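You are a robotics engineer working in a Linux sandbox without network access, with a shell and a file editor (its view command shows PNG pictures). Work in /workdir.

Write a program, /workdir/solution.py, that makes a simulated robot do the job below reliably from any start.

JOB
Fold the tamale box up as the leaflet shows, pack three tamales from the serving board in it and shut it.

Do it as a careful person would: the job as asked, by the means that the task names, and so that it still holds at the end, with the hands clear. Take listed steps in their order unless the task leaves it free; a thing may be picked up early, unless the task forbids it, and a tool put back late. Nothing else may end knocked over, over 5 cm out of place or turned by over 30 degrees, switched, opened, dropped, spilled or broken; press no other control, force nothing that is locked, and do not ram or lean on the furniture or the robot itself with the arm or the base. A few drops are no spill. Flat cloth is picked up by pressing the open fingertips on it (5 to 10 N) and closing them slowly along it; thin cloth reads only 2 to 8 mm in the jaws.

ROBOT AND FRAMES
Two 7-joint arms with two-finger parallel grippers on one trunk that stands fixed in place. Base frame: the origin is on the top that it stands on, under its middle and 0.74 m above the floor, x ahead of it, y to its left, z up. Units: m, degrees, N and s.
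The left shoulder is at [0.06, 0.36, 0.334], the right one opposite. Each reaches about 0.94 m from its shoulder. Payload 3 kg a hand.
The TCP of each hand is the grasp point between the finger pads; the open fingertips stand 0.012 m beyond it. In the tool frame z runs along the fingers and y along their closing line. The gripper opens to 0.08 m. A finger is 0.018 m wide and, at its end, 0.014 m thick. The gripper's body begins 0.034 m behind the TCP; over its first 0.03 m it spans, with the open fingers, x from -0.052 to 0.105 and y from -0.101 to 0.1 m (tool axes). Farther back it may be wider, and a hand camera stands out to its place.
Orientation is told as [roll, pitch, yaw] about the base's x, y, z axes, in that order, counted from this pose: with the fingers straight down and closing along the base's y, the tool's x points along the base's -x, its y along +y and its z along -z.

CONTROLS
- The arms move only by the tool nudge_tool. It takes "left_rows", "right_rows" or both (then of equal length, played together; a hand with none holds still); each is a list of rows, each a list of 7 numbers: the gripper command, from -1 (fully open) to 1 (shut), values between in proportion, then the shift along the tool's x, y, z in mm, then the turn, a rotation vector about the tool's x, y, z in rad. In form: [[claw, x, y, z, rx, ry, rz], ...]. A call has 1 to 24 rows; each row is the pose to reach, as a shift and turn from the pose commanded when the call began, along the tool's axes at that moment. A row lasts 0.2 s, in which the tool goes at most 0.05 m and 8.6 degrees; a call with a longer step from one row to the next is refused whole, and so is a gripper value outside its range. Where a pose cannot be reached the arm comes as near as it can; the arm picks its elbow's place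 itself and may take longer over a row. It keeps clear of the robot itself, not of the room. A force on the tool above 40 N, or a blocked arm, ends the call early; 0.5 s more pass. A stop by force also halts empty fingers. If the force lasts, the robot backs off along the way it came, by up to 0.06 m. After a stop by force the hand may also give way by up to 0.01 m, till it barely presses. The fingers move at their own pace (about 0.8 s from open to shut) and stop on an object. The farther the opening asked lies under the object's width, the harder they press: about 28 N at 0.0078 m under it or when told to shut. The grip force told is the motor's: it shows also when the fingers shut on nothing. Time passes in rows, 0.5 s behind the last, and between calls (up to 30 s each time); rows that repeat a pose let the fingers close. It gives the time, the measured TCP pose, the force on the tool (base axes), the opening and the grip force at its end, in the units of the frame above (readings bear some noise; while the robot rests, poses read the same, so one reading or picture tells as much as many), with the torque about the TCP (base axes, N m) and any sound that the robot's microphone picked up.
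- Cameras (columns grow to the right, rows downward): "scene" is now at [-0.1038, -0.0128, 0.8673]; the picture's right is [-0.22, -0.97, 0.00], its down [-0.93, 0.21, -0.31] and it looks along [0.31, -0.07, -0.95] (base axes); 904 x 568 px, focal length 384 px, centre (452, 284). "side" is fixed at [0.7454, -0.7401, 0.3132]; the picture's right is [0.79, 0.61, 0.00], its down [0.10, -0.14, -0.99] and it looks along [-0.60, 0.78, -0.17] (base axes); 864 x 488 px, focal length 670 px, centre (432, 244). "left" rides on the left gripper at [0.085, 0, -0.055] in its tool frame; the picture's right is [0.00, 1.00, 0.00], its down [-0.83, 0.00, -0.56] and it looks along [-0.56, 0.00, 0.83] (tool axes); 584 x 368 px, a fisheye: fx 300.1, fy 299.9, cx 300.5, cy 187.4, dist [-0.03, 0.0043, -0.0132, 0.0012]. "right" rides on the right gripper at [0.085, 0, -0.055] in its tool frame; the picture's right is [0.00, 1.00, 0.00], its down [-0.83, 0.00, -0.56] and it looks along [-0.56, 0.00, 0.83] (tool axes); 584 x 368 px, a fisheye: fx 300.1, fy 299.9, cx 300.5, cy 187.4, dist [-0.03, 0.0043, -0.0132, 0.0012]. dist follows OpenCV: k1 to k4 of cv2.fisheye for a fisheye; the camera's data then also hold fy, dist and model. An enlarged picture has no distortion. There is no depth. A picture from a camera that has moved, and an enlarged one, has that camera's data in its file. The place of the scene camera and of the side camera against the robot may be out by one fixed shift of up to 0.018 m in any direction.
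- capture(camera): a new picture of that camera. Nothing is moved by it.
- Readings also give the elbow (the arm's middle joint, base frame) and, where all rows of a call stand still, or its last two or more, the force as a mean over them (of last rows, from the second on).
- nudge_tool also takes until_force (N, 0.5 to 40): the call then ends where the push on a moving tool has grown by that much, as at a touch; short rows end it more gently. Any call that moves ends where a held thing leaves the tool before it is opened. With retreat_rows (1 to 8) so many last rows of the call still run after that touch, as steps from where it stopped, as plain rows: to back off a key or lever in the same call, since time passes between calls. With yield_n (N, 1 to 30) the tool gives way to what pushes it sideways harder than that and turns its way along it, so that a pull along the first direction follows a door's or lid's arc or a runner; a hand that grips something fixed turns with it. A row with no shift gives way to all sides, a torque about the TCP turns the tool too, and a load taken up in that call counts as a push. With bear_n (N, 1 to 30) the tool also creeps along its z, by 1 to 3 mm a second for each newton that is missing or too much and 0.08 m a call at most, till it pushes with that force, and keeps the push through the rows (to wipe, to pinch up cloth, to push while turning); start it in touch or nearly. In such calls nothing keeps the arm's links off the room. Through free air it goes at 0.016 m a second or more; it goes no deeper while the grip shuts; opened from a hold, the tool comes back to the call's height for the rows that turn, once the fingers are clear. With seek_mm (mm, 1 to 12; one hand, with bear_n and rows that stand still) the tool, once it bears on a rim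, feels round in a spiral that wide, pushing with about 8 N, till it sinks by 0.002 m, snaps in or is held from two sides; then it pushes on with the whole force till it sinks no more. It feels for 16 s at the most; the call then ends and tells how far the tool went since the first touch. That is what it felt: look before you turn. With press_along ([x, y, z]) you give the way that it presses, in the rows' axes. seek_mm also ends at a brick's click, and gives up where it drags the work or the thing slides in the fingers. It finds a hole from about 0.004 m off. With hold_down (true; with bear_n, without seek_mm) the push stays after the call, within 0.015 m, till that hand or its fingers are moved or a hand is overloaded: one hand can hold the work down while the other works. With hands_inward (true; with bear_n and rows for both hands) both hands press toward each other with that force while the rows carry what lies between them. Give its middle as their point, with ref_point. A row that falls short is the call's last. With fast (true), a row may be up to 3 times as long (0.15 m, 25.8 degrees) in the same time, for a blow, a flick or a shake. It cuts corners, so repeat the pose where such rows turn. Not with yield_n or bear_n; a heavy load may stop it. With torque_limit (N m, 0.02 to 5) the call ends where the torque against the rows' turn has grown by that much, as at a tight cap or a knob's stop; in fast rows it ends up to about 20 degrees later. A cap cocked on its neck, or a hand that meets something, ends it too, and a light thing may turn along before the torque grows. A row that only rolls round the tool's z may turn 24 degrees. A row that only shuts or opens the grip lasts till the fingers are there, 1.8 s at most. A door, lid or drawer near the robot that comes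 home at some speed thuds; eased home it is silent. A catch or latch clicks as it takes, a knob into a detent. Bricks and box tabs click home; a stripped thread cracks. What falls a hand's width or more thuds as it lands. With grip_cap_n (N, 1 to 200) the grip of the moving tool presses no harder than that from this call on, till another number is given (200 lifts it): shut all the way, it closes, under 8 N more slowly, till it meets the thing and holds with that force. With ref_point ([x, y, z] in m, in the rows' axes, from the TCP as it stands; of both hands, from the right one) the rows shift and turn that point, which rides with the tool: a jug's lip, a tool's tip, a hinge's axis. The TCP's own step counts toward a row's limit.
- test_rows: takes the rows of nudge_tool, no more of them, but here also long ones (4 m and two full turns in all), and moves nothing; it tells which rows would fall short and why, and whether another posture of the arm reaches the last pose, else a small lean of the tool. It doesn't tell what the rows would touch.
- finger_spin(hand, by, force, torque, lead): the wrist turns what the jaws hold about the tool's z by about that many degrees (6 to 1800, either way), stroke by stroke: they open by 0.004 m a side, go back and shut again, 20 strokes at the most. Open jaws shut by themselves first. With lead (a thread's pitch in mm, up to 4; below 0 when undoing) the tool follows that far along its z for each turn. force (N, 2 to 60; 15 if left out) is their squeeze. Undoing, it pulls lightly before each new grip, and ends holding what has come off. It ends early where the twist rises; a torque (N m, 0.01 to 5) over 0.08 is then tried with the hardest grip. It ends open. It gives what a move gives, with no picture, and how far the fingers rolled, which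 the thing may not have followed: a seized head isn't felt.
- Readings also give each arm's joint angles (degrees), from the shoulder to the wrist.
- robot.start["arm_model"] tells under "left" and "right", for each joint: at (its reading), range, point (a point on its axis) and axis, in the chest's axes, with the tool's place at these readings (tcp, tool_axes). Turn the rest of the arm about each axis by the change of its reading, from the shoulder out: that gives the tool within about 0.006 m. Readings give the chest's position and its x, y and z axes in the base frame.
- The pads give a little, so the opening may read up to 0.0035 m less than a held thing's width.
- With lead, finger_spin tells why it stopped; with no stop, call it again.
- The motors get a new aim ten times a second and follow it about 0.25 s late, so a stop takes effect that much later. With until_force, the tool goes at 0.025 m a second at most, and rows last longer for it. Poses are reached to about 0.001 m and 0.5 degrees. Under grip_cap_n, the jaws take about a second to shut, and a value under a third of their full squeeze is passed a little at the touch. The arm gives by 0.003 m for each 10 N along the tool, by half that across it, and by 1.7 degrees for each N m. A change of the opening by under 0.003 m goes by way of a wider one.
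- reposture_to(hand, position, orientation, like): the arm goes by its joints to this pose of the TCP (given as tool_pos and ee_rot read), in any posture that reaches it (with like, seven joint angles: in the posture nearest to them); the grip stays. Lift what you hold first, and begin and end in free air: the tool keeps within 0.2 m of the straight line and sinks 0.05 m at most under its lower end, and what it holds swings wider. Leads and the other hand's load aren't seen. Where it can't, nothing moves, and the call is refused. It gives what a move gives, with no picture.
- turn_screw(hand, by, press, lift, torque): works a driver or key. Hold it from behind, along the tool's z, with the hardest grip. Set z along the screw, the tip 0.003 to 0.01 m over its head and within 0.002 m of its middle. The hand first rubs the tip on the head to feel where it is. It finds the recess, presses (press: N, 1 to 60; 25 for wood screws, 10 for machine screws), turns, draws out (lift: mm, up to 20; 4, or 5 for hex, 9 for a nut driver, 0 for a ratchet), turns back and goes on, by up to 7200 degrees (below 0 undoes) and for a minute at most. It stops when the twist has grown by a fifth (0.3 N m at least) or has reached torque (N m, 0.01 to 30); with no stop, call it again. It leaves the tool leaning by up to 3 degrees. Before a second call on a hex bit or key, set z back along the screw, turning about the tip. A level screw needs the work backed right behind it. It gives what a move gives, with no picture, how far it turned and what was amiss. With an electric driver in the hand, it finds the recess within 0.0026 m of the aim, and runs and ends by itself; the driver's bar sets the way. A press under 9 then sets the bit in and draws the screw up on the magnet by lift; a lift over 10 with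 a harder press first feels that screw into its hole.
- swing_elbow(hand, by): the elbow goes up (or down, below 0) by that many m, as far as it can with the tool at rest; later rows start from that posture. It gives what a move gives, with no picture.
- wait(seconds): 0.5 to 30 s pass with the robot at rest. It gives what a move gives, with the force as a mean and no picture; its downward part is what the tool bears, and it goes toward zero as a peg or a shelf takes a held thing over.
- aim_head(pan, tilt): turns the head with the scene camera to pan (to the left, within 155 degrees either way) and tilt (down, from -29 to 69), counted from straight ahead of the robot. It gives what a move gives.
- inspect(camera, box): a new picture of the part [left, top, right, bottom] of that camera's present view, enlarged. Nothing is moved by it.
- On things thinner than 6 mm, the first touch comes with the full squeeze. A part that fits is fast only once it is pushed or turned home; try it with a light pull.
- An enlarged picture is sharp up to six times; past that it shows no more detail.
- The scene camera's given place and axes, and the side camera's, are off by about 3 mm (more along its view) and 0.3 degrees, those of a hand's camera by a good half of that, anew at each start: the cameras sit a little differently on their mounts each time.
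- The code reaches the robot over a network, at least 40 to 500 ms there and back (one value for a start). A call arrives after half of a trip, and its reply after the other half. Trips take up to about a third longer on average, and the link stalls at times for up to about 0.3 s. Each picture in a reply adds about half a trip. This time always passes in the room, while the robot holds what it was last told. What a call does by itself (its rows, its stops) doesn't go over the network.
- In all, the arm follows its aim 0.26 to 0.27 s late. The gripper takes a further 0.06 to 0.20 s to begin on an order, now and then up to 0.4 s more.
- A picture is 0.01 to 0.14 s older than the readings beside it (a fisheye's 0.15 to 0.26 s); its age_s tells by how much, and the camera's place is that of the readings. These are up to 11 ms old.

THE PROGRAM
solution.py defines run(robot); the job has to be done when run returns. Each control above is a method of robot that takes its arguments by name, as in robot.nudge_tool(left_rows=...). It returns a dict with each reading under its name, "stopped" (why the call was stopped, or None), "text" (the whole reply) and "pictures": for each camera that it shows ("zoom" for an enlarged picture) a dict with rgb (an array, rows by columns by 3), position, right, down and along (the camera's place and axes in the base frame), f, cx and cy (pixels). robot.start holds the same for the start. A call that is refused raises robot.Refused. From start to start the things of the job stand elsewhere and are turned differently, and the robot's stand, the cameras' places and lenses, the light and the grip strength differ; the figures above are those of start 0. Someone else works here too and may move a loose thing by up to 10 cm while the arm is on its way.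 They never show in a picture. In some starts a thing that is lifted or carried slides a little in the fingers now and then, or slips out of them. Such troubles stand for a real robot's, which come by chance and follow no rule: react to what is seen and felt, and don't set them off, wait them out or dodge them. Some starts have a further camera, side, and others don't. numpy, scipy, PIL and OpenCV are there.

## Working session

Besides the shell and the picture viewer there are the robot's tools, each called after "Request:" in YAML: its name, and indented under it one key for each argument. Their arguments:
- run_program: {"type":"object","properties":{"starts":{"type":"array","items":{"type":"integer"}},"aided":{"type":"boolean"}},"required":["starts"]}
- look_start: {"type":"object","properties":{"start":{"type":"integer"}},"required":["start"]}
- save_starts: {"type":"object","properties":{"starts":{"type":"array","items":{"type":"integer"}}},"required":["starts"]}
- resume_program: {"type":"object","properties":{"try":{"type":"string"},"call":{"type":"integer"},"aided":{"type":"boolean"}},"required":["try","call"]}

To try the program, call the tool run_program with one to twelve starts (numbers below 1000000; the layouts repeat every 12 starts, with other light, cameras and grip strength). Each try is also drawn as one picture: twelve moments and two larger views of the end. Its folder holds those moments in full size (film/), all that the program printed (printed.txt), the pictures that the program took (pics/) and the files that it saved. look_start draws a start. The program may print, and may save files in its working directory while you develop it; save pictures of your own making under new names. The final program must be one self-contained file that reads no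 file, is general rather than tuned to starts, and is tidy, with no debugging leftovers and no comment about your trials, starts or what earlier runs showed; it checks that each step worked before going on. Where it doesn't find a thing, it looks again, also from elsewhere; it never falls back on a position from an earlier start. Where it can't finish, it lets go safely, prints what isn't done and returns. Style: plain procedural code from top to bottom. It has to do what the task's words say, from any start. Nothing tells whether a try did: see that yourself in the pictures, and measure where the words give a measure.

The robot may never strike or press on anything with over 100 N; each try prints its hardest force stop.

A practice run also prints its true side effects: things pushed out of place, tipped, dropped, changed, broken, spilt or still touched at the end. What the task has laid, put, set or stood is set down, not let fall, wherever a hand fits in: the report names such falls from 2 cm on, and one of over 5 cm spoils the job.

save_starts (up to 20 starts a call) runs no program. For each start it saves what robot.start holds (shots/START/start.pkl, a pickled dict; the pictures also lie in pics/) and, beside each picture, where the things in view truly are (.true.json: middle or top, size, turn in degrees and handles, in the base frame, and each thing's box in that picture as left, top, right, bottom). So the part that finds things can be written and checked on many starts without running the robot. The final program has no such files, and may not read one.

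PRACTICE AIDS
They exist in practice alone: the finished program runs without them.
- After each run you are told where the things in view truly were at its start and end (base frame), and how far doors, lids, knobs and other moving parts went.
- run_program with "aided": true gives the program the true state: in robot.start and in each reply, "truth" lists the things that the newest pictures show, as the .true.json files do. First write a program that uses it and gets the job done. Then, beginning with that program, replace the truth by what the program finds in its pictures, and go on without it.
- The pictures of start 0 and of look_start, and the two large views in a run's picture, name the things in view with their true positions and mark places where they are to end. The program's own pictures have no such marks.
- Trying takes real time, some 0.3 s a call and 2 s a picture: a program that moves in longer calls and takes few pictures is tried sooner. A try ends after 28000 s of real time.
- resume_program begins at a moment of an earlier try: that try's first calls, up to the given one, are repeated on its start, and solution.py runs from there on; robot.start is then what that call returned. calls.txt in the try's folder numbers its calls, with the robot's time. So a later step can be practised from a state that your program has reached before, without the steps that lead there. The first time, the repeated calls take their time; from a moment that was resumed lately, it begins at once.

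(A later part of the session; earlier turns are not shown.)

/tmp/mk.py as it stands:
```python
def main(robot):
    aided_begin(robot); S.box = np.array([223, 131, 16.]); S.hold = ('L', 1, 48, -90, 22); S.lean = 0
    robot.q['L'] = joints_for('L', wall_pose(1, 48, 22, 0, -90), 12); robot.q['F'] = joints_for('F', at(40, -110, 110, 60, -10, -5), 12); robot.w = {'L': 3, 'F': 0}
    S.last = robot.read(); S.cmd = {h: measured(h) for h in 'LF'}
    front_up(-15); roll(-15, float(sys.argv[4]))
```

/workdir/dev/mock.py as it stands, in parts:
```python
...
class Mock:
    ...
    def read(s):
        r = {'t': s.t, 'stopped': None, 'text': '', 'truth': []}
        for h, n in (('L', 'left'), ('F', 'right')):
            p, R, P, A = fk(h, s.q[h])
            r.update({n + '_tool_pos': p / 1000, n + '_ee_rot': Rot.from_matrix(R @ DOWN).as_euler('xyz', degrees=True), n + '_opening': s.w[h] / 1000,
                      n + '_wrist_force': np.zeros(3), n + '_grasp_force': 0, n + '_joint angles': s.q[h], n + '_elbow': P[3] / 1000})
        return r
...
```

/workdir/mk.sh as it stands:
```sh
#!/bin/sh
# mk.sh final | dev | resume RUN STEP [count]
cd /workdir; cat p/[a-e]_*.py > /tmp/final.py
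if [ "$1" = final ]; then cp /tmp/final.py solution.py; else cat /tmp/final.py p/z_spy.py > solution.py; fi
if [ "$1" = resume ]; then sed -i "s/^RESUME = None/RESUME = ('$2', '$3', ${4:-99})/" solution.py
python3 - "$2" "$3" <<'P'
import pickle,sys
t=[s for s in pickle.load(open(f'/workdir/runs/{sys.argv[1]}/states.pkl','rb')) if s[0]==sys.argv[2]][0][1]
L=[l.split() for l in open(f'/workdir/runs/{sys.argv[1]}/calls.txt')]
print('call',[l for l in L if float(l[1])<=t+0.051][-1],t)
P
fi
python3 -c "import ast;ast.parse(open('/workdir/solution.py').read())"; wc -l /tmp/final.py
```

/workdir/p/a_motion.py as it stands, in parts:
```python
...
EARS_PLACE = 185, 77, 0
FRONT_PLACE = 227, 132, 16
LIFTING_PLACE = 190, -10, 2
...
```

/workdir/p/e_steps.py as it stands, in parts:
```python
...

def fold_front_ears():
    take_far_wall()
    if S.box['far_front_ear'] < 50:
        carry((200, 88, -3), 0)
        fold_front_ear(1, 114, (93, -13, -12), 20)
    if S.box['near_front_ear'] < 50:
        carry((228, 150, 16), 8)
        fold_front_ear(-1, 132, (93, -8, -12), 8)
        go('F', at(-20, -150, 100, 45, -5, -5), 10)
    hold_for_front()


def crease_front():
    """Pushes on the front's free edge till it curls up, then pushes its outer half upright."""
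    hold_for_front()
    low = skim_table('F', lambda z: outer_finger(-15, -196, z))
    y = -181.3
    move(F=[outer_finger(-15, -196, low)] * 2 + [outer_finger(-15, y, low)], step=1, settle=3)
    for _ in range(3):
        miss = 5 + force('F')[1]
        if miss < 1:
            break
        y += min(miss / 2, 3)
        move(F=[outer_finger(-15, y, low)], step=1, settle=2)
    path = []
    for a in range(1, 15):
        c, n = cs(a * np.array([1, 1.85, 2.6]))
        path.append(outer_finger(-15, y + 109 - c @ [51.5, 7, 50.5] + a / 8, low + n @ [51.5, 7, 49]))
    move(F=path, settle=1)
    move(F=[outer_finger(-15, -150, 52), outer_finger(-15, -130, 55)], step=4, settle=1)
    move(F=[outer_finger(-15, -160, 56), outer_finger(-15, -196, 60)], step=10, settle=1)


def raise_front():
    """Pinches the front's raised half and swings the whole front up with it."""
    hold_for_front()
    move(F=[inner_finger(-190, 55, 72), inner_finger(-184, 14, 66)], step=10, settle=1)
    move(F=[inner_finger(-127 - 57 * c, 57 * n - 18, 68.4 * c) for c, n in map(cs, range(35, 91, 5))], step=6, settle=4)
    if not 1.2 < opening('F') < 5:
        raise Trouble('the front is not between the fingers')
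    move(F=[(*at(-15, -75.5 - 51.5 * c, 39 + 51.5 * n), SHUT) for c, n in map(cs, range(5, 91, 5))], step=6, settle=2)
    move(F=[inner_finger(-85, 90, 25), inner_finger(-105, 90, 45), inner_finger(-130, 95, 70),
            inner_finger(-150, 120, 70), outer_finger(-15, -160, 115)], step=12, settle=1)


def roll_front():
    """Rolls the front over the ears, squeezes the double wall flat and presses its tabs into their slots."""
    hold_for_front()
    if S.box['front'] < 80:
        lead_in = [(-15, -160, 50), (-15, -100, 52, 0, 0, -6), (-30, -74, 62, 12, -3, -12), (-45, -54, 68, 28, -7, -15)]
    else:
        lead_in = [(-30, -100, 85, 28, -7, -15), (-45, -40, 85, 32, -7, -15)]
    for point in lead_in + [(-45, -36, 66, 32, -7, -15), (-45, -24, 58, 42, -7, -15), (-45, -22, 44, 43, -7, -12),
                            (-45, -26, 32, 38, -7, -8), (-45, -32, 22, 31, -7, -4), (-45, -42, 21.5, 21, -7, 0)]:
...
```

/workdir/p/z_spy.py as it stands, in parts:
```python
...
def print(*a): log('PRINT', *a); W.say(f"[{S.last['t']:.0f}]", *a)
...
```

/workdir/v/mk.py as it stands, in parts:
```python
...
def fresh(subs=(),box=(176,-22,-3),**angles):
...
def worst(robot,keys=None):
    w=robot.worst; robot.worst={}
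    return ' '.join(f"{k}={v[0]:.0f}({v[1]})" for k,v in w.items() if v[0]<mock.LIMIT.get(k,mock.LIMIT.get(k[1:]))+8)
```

```bash
cd /workdir && export OMP_NUM_THREADS=1 && cat > v/o7.py <<'E'
exec(open('v/mk.py').read())
for fp in ('227, 132, 16','223, 132, 16','223, 137, 16','220, 140, 16','222, 136, 18'):
    g,robot=fresh([('FRONT_PLACE = 227, 132, 16','FRONT_PLACE = '+fp)],box=(185,77,0),far=64,near=75)
    S=g['S']
    print(fp)
    for st in ('fold_front_ears','crease_front','raise_front','roll_front'):
        try: g[st]()
        except Exception as e: print('   ',st,repr(e))
        print('  ',st,worst(robot))
E
python3 v/o7.py; grep -n "LIMIT" dev/mock.py | head
```

```text
227, 132, 16
   fold_front_ears Lself=55(strip/l3) Lleaf=13(hand) Llim=6(j4) Fpole=22(hand/) Flim=12(j4)
   crease_front Flim=13(j4)
   raise_front arms=16(hand/hand)
   roll_front arms=23(l7/hand) Flim=-6(j7) Lleaf=14(hand) Llim=6(j4)
223, 132, 16
   fold_front_ears Lself=54(strip/l3) Lleaf=17(hand) Llim=6(j4) Fpole=22(hand/) Flim=12(j4)
   crease_front Flim=13(j4)
   raise_front arms=16(hand/hand) Flim=14(j4)
   roll_front arms=23(l7/hand) Flim=-8(j7) Lself=60(strip/l3) Lleaf=17(hand) Llim=6(j4)
223, 137, 16
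   fold_front_ears Lself=53(strip/l3) Lleaf=17(hand) Llim=6(j4) Fpole=22(hand/) Flim=12(j4)
   crease_front Flim=13(j4)
   raise_front arms=16(hand/hand)
   roll_front arms=23(l7/hand) Flim=-5(j7) Lself=58(strip/l3) Lleaf=17(hand) Llim=6(j4)
220, 140, 16
   fold_front_ears Lself=52(strip/l3) Lleaf=18(hand) Llim=5(j4) Fpole=22(hand/) Flim=12(j4)
   crease_front Flim=13(j4)
   raise_front arms=16(hand/hand)
   roll_front arms=23(l7/hand) Flim=-5(j7) Lself=56(strip/l3) Lleaf=20(hand) Llim=6(j4)
222, 136, 18
   fold_front_ears Lself=52(strip/l3) Lleaf=18(hand) Llim=5(j4) Fpole=22(hand/) Flim=12(j4)
   crease_front Flim=14(j4)
   raise_front arms=16(hand/hand)
   roll_front arms=23(l7/hand) Flim=2(j7) Lself=56(strip/l3) Llim=6(j4)
43:LIMIT = {'base': 52, 'arms': 25, 'pole': 24, 'self': 53, 'leaf': 12, 'lim': 6, 'tray': 3, 'table': 8}
97:        bad = [f"{k}={v[0]:.0f}({v[1]})" for k, v in s.worst.items() if v[0] < LIMIT.get(k, LIMIT.get(k[1:]))]
```

```bash
cd /workdir && sed -i 's/^FRONT_PLACE = 227, 132, 16/FRONT_PLACE = 223, 136, 16/' p/a_motion.py && cat p/b_vision.py
```

```text
# ---------------------------------------------------------------- the box as hinged panels, 3 mm thick

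def symmetric(points):
    return points + [(-x, y) for x, y in points[::-1]]


def flipped(points, sign_x, sign_y=1):
    return [(sign_x * x, sign_y * y) for x, y in points]


SIDE = [(86.5, -70.7), (139.2, -70.7), (139.2, 70.7), (86.5, 70.7)]
EAR = [(89.2, 70.7), (137.4, 70.7), (137.4, 110.3), (127.3, 130.3), (89.2, 130.3)]
WING = [(82, 133.4), (90, 135.9), (99.5, 141.1), (109.6, 152.6), (117.7, 165.1), (126.5, 182.4), (126.5, 241.1),
        (82, 258.4)]
# name: (the panel it hangs on, the point of its crease nearest to the origin, its outline in the flat blank)
PANELS = {
    'floor': (None, (0, 74), symmetric([(86.5, -74), (86.5, 74)])),
    'far': ('floor', (86.5, 0), SIDE),
    'near': ('floor', (-86.5, 0), flipped(SIDE, -1)),
    'far_front_ear': ('far', (0, -70.7), flipped(EAR, 1, -1)),
    'near_front_ear': ('near', (0, -70.7), flipped(EAR, -1, -1)),
    'far_back_ear': ('far', (0, 70.7), EAR),
    'near_back_ear': ('near', (0, 70.7), flipped(EAR, -1)),
    'front': ('floor', (0, -74), symmetric([(86.5, -127.1), (86.5, -74)])),
    'rim': ('front', (0, -127.1), symmetric([(83, -133.9), (83, -127.1)])),
    'inner': ('rim', (0, -133.9), symmetric([(81.1, -184.4), (82.9, -133.9)])),
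    'back': (None, (0, 74), symmetric([(86.5, 74), (86.5, 127)])),
    'lid': ('back', (0, 127), symmetric([(82.4, 127), (82.4, 265.2)])),
    'far_wing': ('lid', (82, 0), WING),
    'near_wing': ('lid', (-82, 0), flipped(WING, -1)),
    'flap': ('lid', (0, 265.2), symmetric([(76.5, 265.2), (65.5, 309.4)])),
}


def build_model():
    """The panels' bounding planes, and marks along the borders of their faces with the normals and panel of each."""
    planes = np.tile([0, 0, 1.0, -3], (len(PANELS), 10, 1))
    planes[:, 1] = 0, 0, -1, 0
    marks = []
    for k, (_, _, outline) in enumerate(PANELS.values()):
        corners = np.c_[outline, np.zeros(len(outline))]
        for j, (a, b) in enumerate(zip(corners, np.roll(corners, 1, 0))):
            normal = unit(np.cross(b - a, Z))
            normal *= np.sign(normal @ (a - corners.mean(0)))
            planes[k, j + 2] = *normal, -normal @ a
            count = max(1, int(np.linalg.norm(b - a) / 5))
            for x, y, _ in a + np.outer(shares(count) - 0.5 / count, b - a):
                on_tab = y < -184 and 27 < abs(x) < 68
                marks += [(x, y, z, *normal, 0, 0, z / 1.5 - 1, k) for z in (0, 3) if not on_tab]
    marks = np.array(marks)
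    beyond = np.c_[marks[:, :2] + 0.8 * marks[:, 3:5], np.full(len(marks), 1.5), np.ones(len(marks))]
    is_cut = ((planes @ beyond.T).max(1) > 0).all(0)
    return planes, marks[:, :3], marks[:, 3:6], marks[:, 6:9], marks[:, 9].astype(int), is_cut


PLANES, MARKS, EDGE_NORMALS, FACE_NORMALS, OWNER, IS_CUT = build_model()


def frames(box):
    """The rotations and shifts that take the panels from the flat blank to their places."""
    found = {}
    for name, (parent, crease, _) in PANELS.items():
        R, t = found[parent] if parent else box_frame(box)
        pivot = np.array([*crease, 1.5])
        turn = rot(unit(np.cross(pivot, Z)), box[name])
        found[name] = R @ turn, t + R @ (pivot - turn @ pivot)
    return [np.array(values) for values in zip(*found.values())]


def turned(R, vectors):
    return np.einsum('nij,nj->ni', R[OWNER], vectors)


def placed(panels):
    return turned(panels[0], MARKS) + panels[1][OWNER]


def hanging_on(name):
    """The numbers of a panel and of all that hang on it."""
    children = [child for child, (parent, _, _) in PANELS.items() if parent == name]
    return [list(PANELS).index(name)] + [k for child in children for k in hanging_on(child)]


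def first_hit(panels, eye, points):
    """Where the rays from an eye through points first meet the card: 1 is at the point, inf is never."""
    R, t = panels
    normals = np.einsum('kij,kpj->kpi', R, PLANES[..., :3])
    height = dot(normals, (eye - t)[:, None]) + PLANES[..., 3]
    rate = normals @ (points - eye).T
    crossing = -height[..., None] / np.where(np.abs(rate) < 1e-9, 1e-9, rate)
    enter, leave = np.where(rate < 0, crossing, 0).max(1), np.where(rate >= 0, crossing, np.inf).min(1)
    return np.where(enter < leave, enter, np.inf).min(0)


# ---------------------------------------------------------------- pictures

MAST = [((22, 0, 0), (22, 0, 25), 52), ((5, 0, 140), (62, 0, 140), 31), ((15, 0, 20), (15, 0, 140), 25),
        ((10, 0, 140), (-110, 0, 600), 22)]


def robot_capsules(camera):
    """Capsules (end, end, radius) round the parts of the robot that can hide something from a camera."""
    parts = list(MAST)
    for hand in 'LF':
        joints = chain(hand, np.array(reading(hand, 'joint angles')))[2]
        p, R = measured(hand)
        half = opening(hand) / 2
        parts += [(joints[1] * [1, 1, 0] - 30 * X, joints[1], 95), (joints[1], joints[3], 90)]
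        parts += [(p + R @ [0, s * (half + 7), 5], p + R @ [0, s * (half + 20), -35], 17) for s in (-1, 1)]
        if hand != camera:
            parts += [(joints[3], joints[5], 95), (joints[5], p - 150 * R[:, 2], 62),
                      (p + R @ [0, -75, -70], p + R @ [0, 75, -70], 44),
                      (p + R @ [-35, 0, -65], p + R @ [85, 0, -65], 28)]
    return parts


def hidden(view, points):
    distance = np.linalg.norm(points - view.eye, axis=-1)
    ray = (points - view.eye) / distance[..., None]
    covered = np.zeros(distance.shape, bool)
    for a, b, radius in view.capsules:
        a, b = a - view.eye, np.subtract(b, a)
        along = ray @ b
        near = a + np.clip(((ray @ a) * along - a @ b) / np.maximum(b @ b - along ** 2, 1e-6), 0, 1)[..., None] * b
        covered |= np.linalg.norm(near - np.clip(dot(near, ray), 0, distance)[..., None] * ray, axis=-1) < radius
    return covered


def correct(view):
    """Sets a view's eye and axes from the picture's data and what is known of its camera's seat."""
    error, data = S.seats[view.camera], view.data
    view.eye = 1000 * S.M @ data['position'] + view.mount @ error[:3]
    view.axes = rot(view.mount @ error[3:], 1) @ S.M @ np.array([data['right'], data['down'], data['along']]).T


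def make_view(camera, data):
    """A picture with three layers: light, redness, and tint (1 on card, 0 on grey things and on the board)."""
    r, g, b = np.log(cv2.GaussianBlur(data['rgb'].astype(np.float32), (0, 0), 0.7) + 4).transpose(2, 0, 1)
    warm, red, lit = r - b, cv2.GaussianBlur(r + b - 2 * g, (0, 0), 1), g >= min(np.log(35), np.median(g))
    grey = lit & (np.abs(warm - np.percentile(warm[lit], 25)) < 0.04)
    warm, red = warm - np.median(warm[grey]), red - np.median(red[grey])
    view = SimpleNamespace(camera=camera, data=data, capsules=robot_capsules(camera), light=g, red=red,
                           mount=np.eye(3) if camera == 'S' else measured(camera)[1],
                           tint=np.clip((warm - 8 * np.maximum(red - 0.01, 0)) / 0.39, 0, 1.3))
    correct(view)
    return view


def pixels(view, points):
    d, data = (points - view.eye) @ view.axes, view.data
    if data.get('model') == 'fisheye':
        off = np.hypot(d[..., 0], d[..., 1]) + 1e-9
        angle = np.arctan2(off, d[..., 2])
        scale = np.where(angle < 1.05, angle * np.polyval([*data['dist'][::-1], 1], angle ** 2), 1e3) / off
    else:
        scale = 1 / np.maximum(d[..., 2], 1e-3)
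    return d[..., :2] * scale[..., None] * [data['f'], data.get('fy', data['f'])] + [data['cx'], data['cy']]


def sample(view, layer, points):
    """A layer's values at a table of points; nan outside the picture."""
    if not points.size:
        return np.zeros(points.shape[:2])
    uv = np.clip(pixels(view, points), -9, 9999).astype(np.float32)
    return cv2.remap(layer, uv[..., 0], uv[..., 1], cv2.INTER_LINEAR, borderValue=np.nan)


def look(camera):
    """A new view from a hand's camera, or the whole view of the scene camera ('S')."""
    name = S.arm.get(camera, 'scene')
    return make_view(camera, S.robot.capture(camera=name)['pictures'][name])


def close_look(point=None):
    """An enlarged view from the scene camera, of the box unless a point is given."""
    if point is None:
        marks = placed(frames(S.box))
        point = (marks.min(0) + marks.max(0)) / 2
    size = np.array(S.scene.data['rgb'].shape[1::-1])
    half = np.minimum(S.scene.data['f'] * np.array([0.36, 0.252]), size / 2)
    middle = np.clip(pixels(S.scene, np.array(point, float)), half, size - half)
    reply = S.robot.inspect(camera='scene', box=[int(v) for v in (*(middle - half), *(middle + half))])
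    return make_view('S', reply['pictures']['zoom'])


# ---------------------------------------------------------------- fitting the model to pictures

def silhouette(view, panels, margin, among=True):
    """The marks on the box's outline in a view: their numbers, their places and the way out from each."""
    points = placed(panels)
    ray = unit(points - view.eye)
    edge, face = turned(panels[0], EDGE_NORMALS), turned(panels[0], FACE_NORMALS)
    out = unit(np.cross(np.cross(edge, face), ray))
    out *= np.sign(dot(out, edge + face))[:, None]
    keep = np.flatnonzero(among & (dot(edge, ray) * dot(face, ray) < 0))
    for gap in (0.6, margin):
        keep = keep[np.isinf(first_hit(panels, view.eye, points[keep] + gap * out[keep]))]
    keep = keep[~hidden(view, points[keep])]
    return keep, points[keep], out[keep]


def edge_offsets(view, points, out, span):
    """For each point: how far out the card's tint ends, how clearly (nan outside the picture) and how noisily."""
    pixel = np.linalg.norm(points - view.eye, axis=1) / view.data['f']
    step = np.maximum(0.5 * pixel, span / 16)
    ticks = np.outer(step, np.arange(-22, 23))
    line = points[:, None] + ticks[..., None] * out[:, None]
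    side = np.cross(out, unit(points - view.eye))[:, None]
    tint = np.mean([sample(view, view.tint, line + s * side) for s in (-1.5, 0, 1.5)], axis=0)
    seen, tint = np.isfinite(tint).all(1), np.nan_to_num(tint)
    weights = enumerate((0.3, 0.3, 0.2, 0.12, 0.08), 1)
    drop = sum(weight * (tint[:, 5 - k:40 - k] - tint[:, 5 + k:40 + k]) for k, weight in weights)
    best = np.argmax((drop * np.exp(-0.5 * (ticks[:, 5:-5] / span) ** 2))[:, 1:-1], axis=1) + 1
    a, b, c = (drop[np.arange(len(best)), best + k] for k in (-1, 0, 1))
    offset = step * (best - 17 + np.clip(0.5 * (a - c) / np.minimum(a - 2 * b + c, -1e-6), -1, 1))
    return offset, np.where(seen, np.clip((b - 0.18) / 0.2, 0, 1), np.nan), np.hypot(0.4, 0.4 * pixel)


def fit(views, guess, spread, spans=(8, 5, 3, 2, 2), cameras=''):
    """Fits the box's values named in spread (how far each may be off), and the seats of the cameras named.

    Returns the box, and the share of its outline in sight that the pictures confirm.
    """
    box = dict(guess)
    seats = [v for camera in cameras for v in [10 if camera == 'S' else 1.5] * 3 + [0.3 if camera == 'S' else 0.2] * 3]
    loose = np.array([*spread.values(), *seats], float)
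    for span in spans:
        panels = frames(box)
        rates = np.stack([placed(frames({**box, k: box[k] + 0.1})) - placed(panels) for k in spread], axis=2) / 0.1
        rows = []
        for view in views:
            keep, points, out = silhouette(view, panels, span + 1)
            by_seat = -np.c_[out @ view.mount, np.radians(np.cross(points - view.eye, out)) @ view.mount]
            by_value = np.einsum('ni,nik->nk', out, rates[keep])
            rows.append(np.column_stack([*edge_offsets(view, points, out, span), by_value,
                                         *(by_seat * (camera == view.camera) for camera in cameras)]))
        rows = np.vstack(rows)
        rows = rows[np.isfinite(rows[:, 1])]
        (offset, clear, noise), slopes = rows[:, :3].T, rows[:, 3:]
        moved = np.array([*(box[k] - guess[k] for k in spread), *(v for camera in cameras for v in S.seats[camera])])
        change = np.zeros(len(loose))
        for _ in range(6):
            weight = 0.2 * clear / noise ** 2 / (1 + ((offset - slopes @ change) / (noise + span / 2.5)) ** 2) ** 2
            change = np.linalg.solve(slopes.T * weight @ slopes + np.diag(loose ** -2),
                                     slopes.T @ (weight * offset) - moved / loose ** 2)
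        for k, value in zip(spread, change):
            box[k] += value
        for camera, value in zip(cameras, change[len(spread):].reshape(-1, 6)):
            S.seats[camera] = S.seats[camera] + value
        for view in views:
            correct(view)
    agree = (np.abs(offset - slopes @ change) < 1 + noise) & (clear > 0.5)
    return box, agree.sum() / max(len(agree), 50)


def level_grid(x, y, z, reach, cell):
    ticks = np.arange(-reach, reach + 1, cell, dtype=float)
    return np.stack(np.broadcast_arrays(x + ticks[None], y + ticks[:, None], z), axis=2)


def search(view, box, reach, turn):
    """The box shifted and turned to where its outline best covers the card-coloured part of a view from above."""
    cell, half = 4, 360
    grid = level_grid(box['x'], box['y'], 0, half + reach, cell)
    card = np.nan_to_num(np.clip((sample(view, view.tint, grid) - 0.55) / 0.2, -0.4, 1)) * ~hidden(view, grid)
    found = []
    for yaw in box['yaw'] + np.arange(-turn, turn + 1, 3):
        points = placed(frames({**box, 'yaw': yaw}))
        shadow = view.eye + (points - view.eye) * view.eye[2] / (view.eye[2] - points[:, 2:])
        shadow = np.int32(16 * (shadow[:, :2] - [box['x'], box['y']] + half) / cell)
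        shape = np.zeros((2 * half // cell + 1,) * 2, np.float32)
        for k in range(len(PANELS)):
            cv2.fillConvexPoly(shape, cv2.convexHull(shadow[OWNER == k]), 1, shift=4)
        shape = cv2.erode(shape, np.ones((2, 2)))
        shape = 2.5 * shape - 1.5 * cv2.dilate(shape, np.ones((11, 11)))
        _, score, _, (u, v) = cv2.minMaxLoc(cv2.matchTemplate(np.float32(card), shape, cv2.TM_CCORR))
        found.append((score, box['x'] + cell * u - reach, box['y'] + cell * v - reach, yaw))
    return {**box, **dict(zip(POSE, max(found)[1:]))}


def evidence(views, box, name):
    """How well a panel and those that hang on it match the pictures, by their outline and their cut edges."""
    panels = frames(box)
    moving = np.isin(OWNER, hanging_on(name))
    cut = moving & IS_CUT & (MARKS[:, 2] > 0)
    middles = (placed(panels) - 1.5 * turned(panels[0], FACE_NORMALS))[cut]
    along = turned(panels[0], np.cross(EDGE_NORMALS, Z))[cut]
    total = 0
    for view in views:
        distance = np.linalg.norm(middles - view.eye, axis=1)
        across = np.cross(along, unit(middles - view.eye))
        shown = (first_hit(panels, view.eye, middles) > 1 - 7 / distance) & ~hidden(view, middles)
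        line = middles[:, None] + unit(across)[:, None] * np.linspace(-2.5, 2.5, 7)[:, None]
        if name == 'near_wing':
            # seen edge-on it would lie along the lid's own outline, so contrast there tells nothing
            shown &= np.ptp(sample(view, view.tint, line[:, ::6]), axis=1) < 0.5
        contrast = np.minimum(np.ptp(sample(view, view.light, line), axis=1), 0.45) - 0.2
        total += np.nansum(shown * np.linalg.norm(across, axis=1) * contrast)
        _, points, out = silhouette(view, panels, 4, moving)
        tint = sample(view, view.tint, points[:, None] + out[:, None] * np.array([[-3], [-1.5], [1.5], [3]]))
        total += 0.4 * np.nansum(np.minimum(tint, 1) @ [0.5, 0.5, -0.5, -0.5] - 0.3)
    return total


def scan(views, box, **angles):
    """The box with some creases set to those of the given angles that the pictures bear out best."""
    choices = [{**box, **dict(zip(angles, values))} for values in itertools.product(*angles.values())]
    return max(choices, key=lambda choice: evidence(views, choice, next(iter(angles))))


def find_leaflet(views):
    """Middle (x, y) and yaw of the foot of the leaflet's face, or None if it does not stand ahead of the robot."""
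    t = np.linspace(0.04, 0.96, 12)
    border = np.array([(u, 0) for u in np.linspace(-195, 195, 24)] + [(u, 297 * v) for u in (-210, 210) for v in t])
    inward = np.repeat([[0, 1], [1, 0], [-1, 0]], [24, 12, 12], axis=0)
    face = np.array([Y, [0.451, 0, 0.893]])
    best = 360, 200, 0
    for counts, sizes, gap in (((24, 20, 15), (5, 8, 2), 6), ((5, 5, 5), (1.5, 3, 0.7), 3),
                               ((4, 3, 4), (0.5, 1.5, 0.25), 1.8)):
        xs, ys, yaws = (value + size * np.arange(-n, n + 1) for value, n, size in zip(best, counts, sizes))
        spots = np.stack(np.meshgrid(xs, ys, [0]), axis=-1).reshape(-1, 1, 3)
        found = []
        for yaw in yaws:
            inner, outer = (spots + (border + s * gap * inward) @ face @ rot(Z, yaw).T for s in (1, -1))
            steps = [sample(view, view.light, inner) - sample(view, view.light, outer) for view in views]
            scores = np.nan_to_num(np.clip(steps, -0.1, 0.2)).mean((0, 2))
            found.append((scores.max(), *spots[np.argmax(scores), 0, :2], yaw))
        score, *best = max(found)
    return best if score > 0.038 else None


def yellow(view, points):
    return np.float32(np.nan_to_num(np.clip(-sample(view, view.red, points), 0.09, 0.22), nan=0.09))


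def find_tamales(view, x, y, reach):
    """Up to three tamales round a place, as (x, y, yaw): yellow bars, less red than what lies round them."""
    cell, half = 2, 70
    table = yellow(view, level_grid(x, y, 23, half + reach, cell))
    local = level_grid(0, 0, 0, half, cell)
    yaws, scores = np.arange(-90, 90, 3), []
    for yaw in yaws:
        across, along, _ = np.abs(local @ rot(Z, yaw)).transpose(2, 0, 1)
        distance = np.hypot(across, np.maximum(along - 35, 0))
        bar, ring = distance < 18, (distance >= 18) & (distance < 27)
        scores.append(cv2.matchTemplate(table, np.float32(bar / bar.sum() - ring / ring.sum()), cv2.TM_CCORR))
    best, spots = np.max(scores, axis=0), level_grid(x, y, 23, reach, cell)
    found = []
    while len(found) < 3 and best.max() > 0.04:
        v, u = np.unravel_index(np.argmax(best), best.shape)
        yaw = yaws[np.argmax([score[v, u] for score in scores])]
        found.append((*spots[v, u, :2], yaw))
        across, along, _ = np.abs((spots - spots[v, u]) @ rot(Z, yaw)).transpose(2, 0, 1)
        best[(across < 30) & (along < 85)] = 0
    return found


def fit_tamale(views, x, y, yaw):
    """Middle, yaw and tilt of the tamale near a place, and how clearly it shows so in the poorer of two views."""
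    inner = [(s, t, 0) for s in (-15, 0, 15) for t in np.linspace(-35, 35, 6)] + [(0, t, 0) for t in (-48, 48)] * 2
    outer = [(s, t, 0) for s in (-22, 22) for t in np.linspace(-35, 35, 6)] + [(0, t, 0) for t in (-58, 58)] * 2
    weights = np.r_[np.ones(len(inner)) / len(inner), -np.ones(len(outer)) / len(outer)]
    draw, middle, spread = np.random.default_rng(0), [x, y, 28, yaw, 0], np.diag([10, 10, 16, 14, 24]) ** 2
    for _ in range(14):
        poses = draw.multivariate_normal(middle, spread, 2000)
        axes = Rotation.from_euler('ZX', poses[:, 3:], degrees=True).as_matrix()
        points = poses[:, None, :3] + np.array(inner + outer) @ axes.transpose(0, 2, 1)
        scores = np.array([yellow(view, points) @ weights for view in views])
        best = np.argsort(scores.sum(0))[-120:]
        middle, spread = poses[best].mean(0), np.cov(poses[best].T)
    return middle, scores[:, best].mean(1).min()
```

```bash
cd /workdir && ./mk.sh final && awk 'length>120{print FILENAME": "FNR": "length}' solution.py; python3 - <<'E'
import ast,re
src=open('/workdir/solution.py').read(); t=ast.parse(src)
names=[]
for n in t.body:
    if isinstance(n,(ast.FunctionDef,ast.ClassDef)): names.append(n.name)
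    elif isinstance(n,ast.Assign):
        for x in ast.walk(n.targets[0]):
            if isinstance(x,ast.Name): names.append(x.id)
    elif isinstance(n,(ast.Import,ast.ImportFrom)):
        names+= [a.asname or a.name for a in n.names]
print('unused',[n for n in names if len(re.findall(r'\b'+n+r'\b',src))<2], 'dups',[n for n in set(names) if names.count(n)>1])
for f in ast.walk(t):
    if isinstance(f,ast.FunctionDef):
        st={x.id for x in ast.walk(f) if isinstance(x,ast.Name) and isinstance(x.ctx,ast.Store)}|{a.arg for a in f.args.args}
        ld={x.id for x in ast.walk(f) if isinstance(x,ast.Name) and isinstance(x.ctx,ast.Load)}
        u=st-ld-{'_'}
        if u: print(f.name,u)
E
grep -n "open(\|pickle\|truth\|imwrite" solution.py
```

```text
1689 /tmp/final.py
unused ['run'] dups []
```

```bash
cd /workdir && cp solution.py sol_final_c.py && rm -rf p_c && cp -r p p_c
```

```text
(no output)
```

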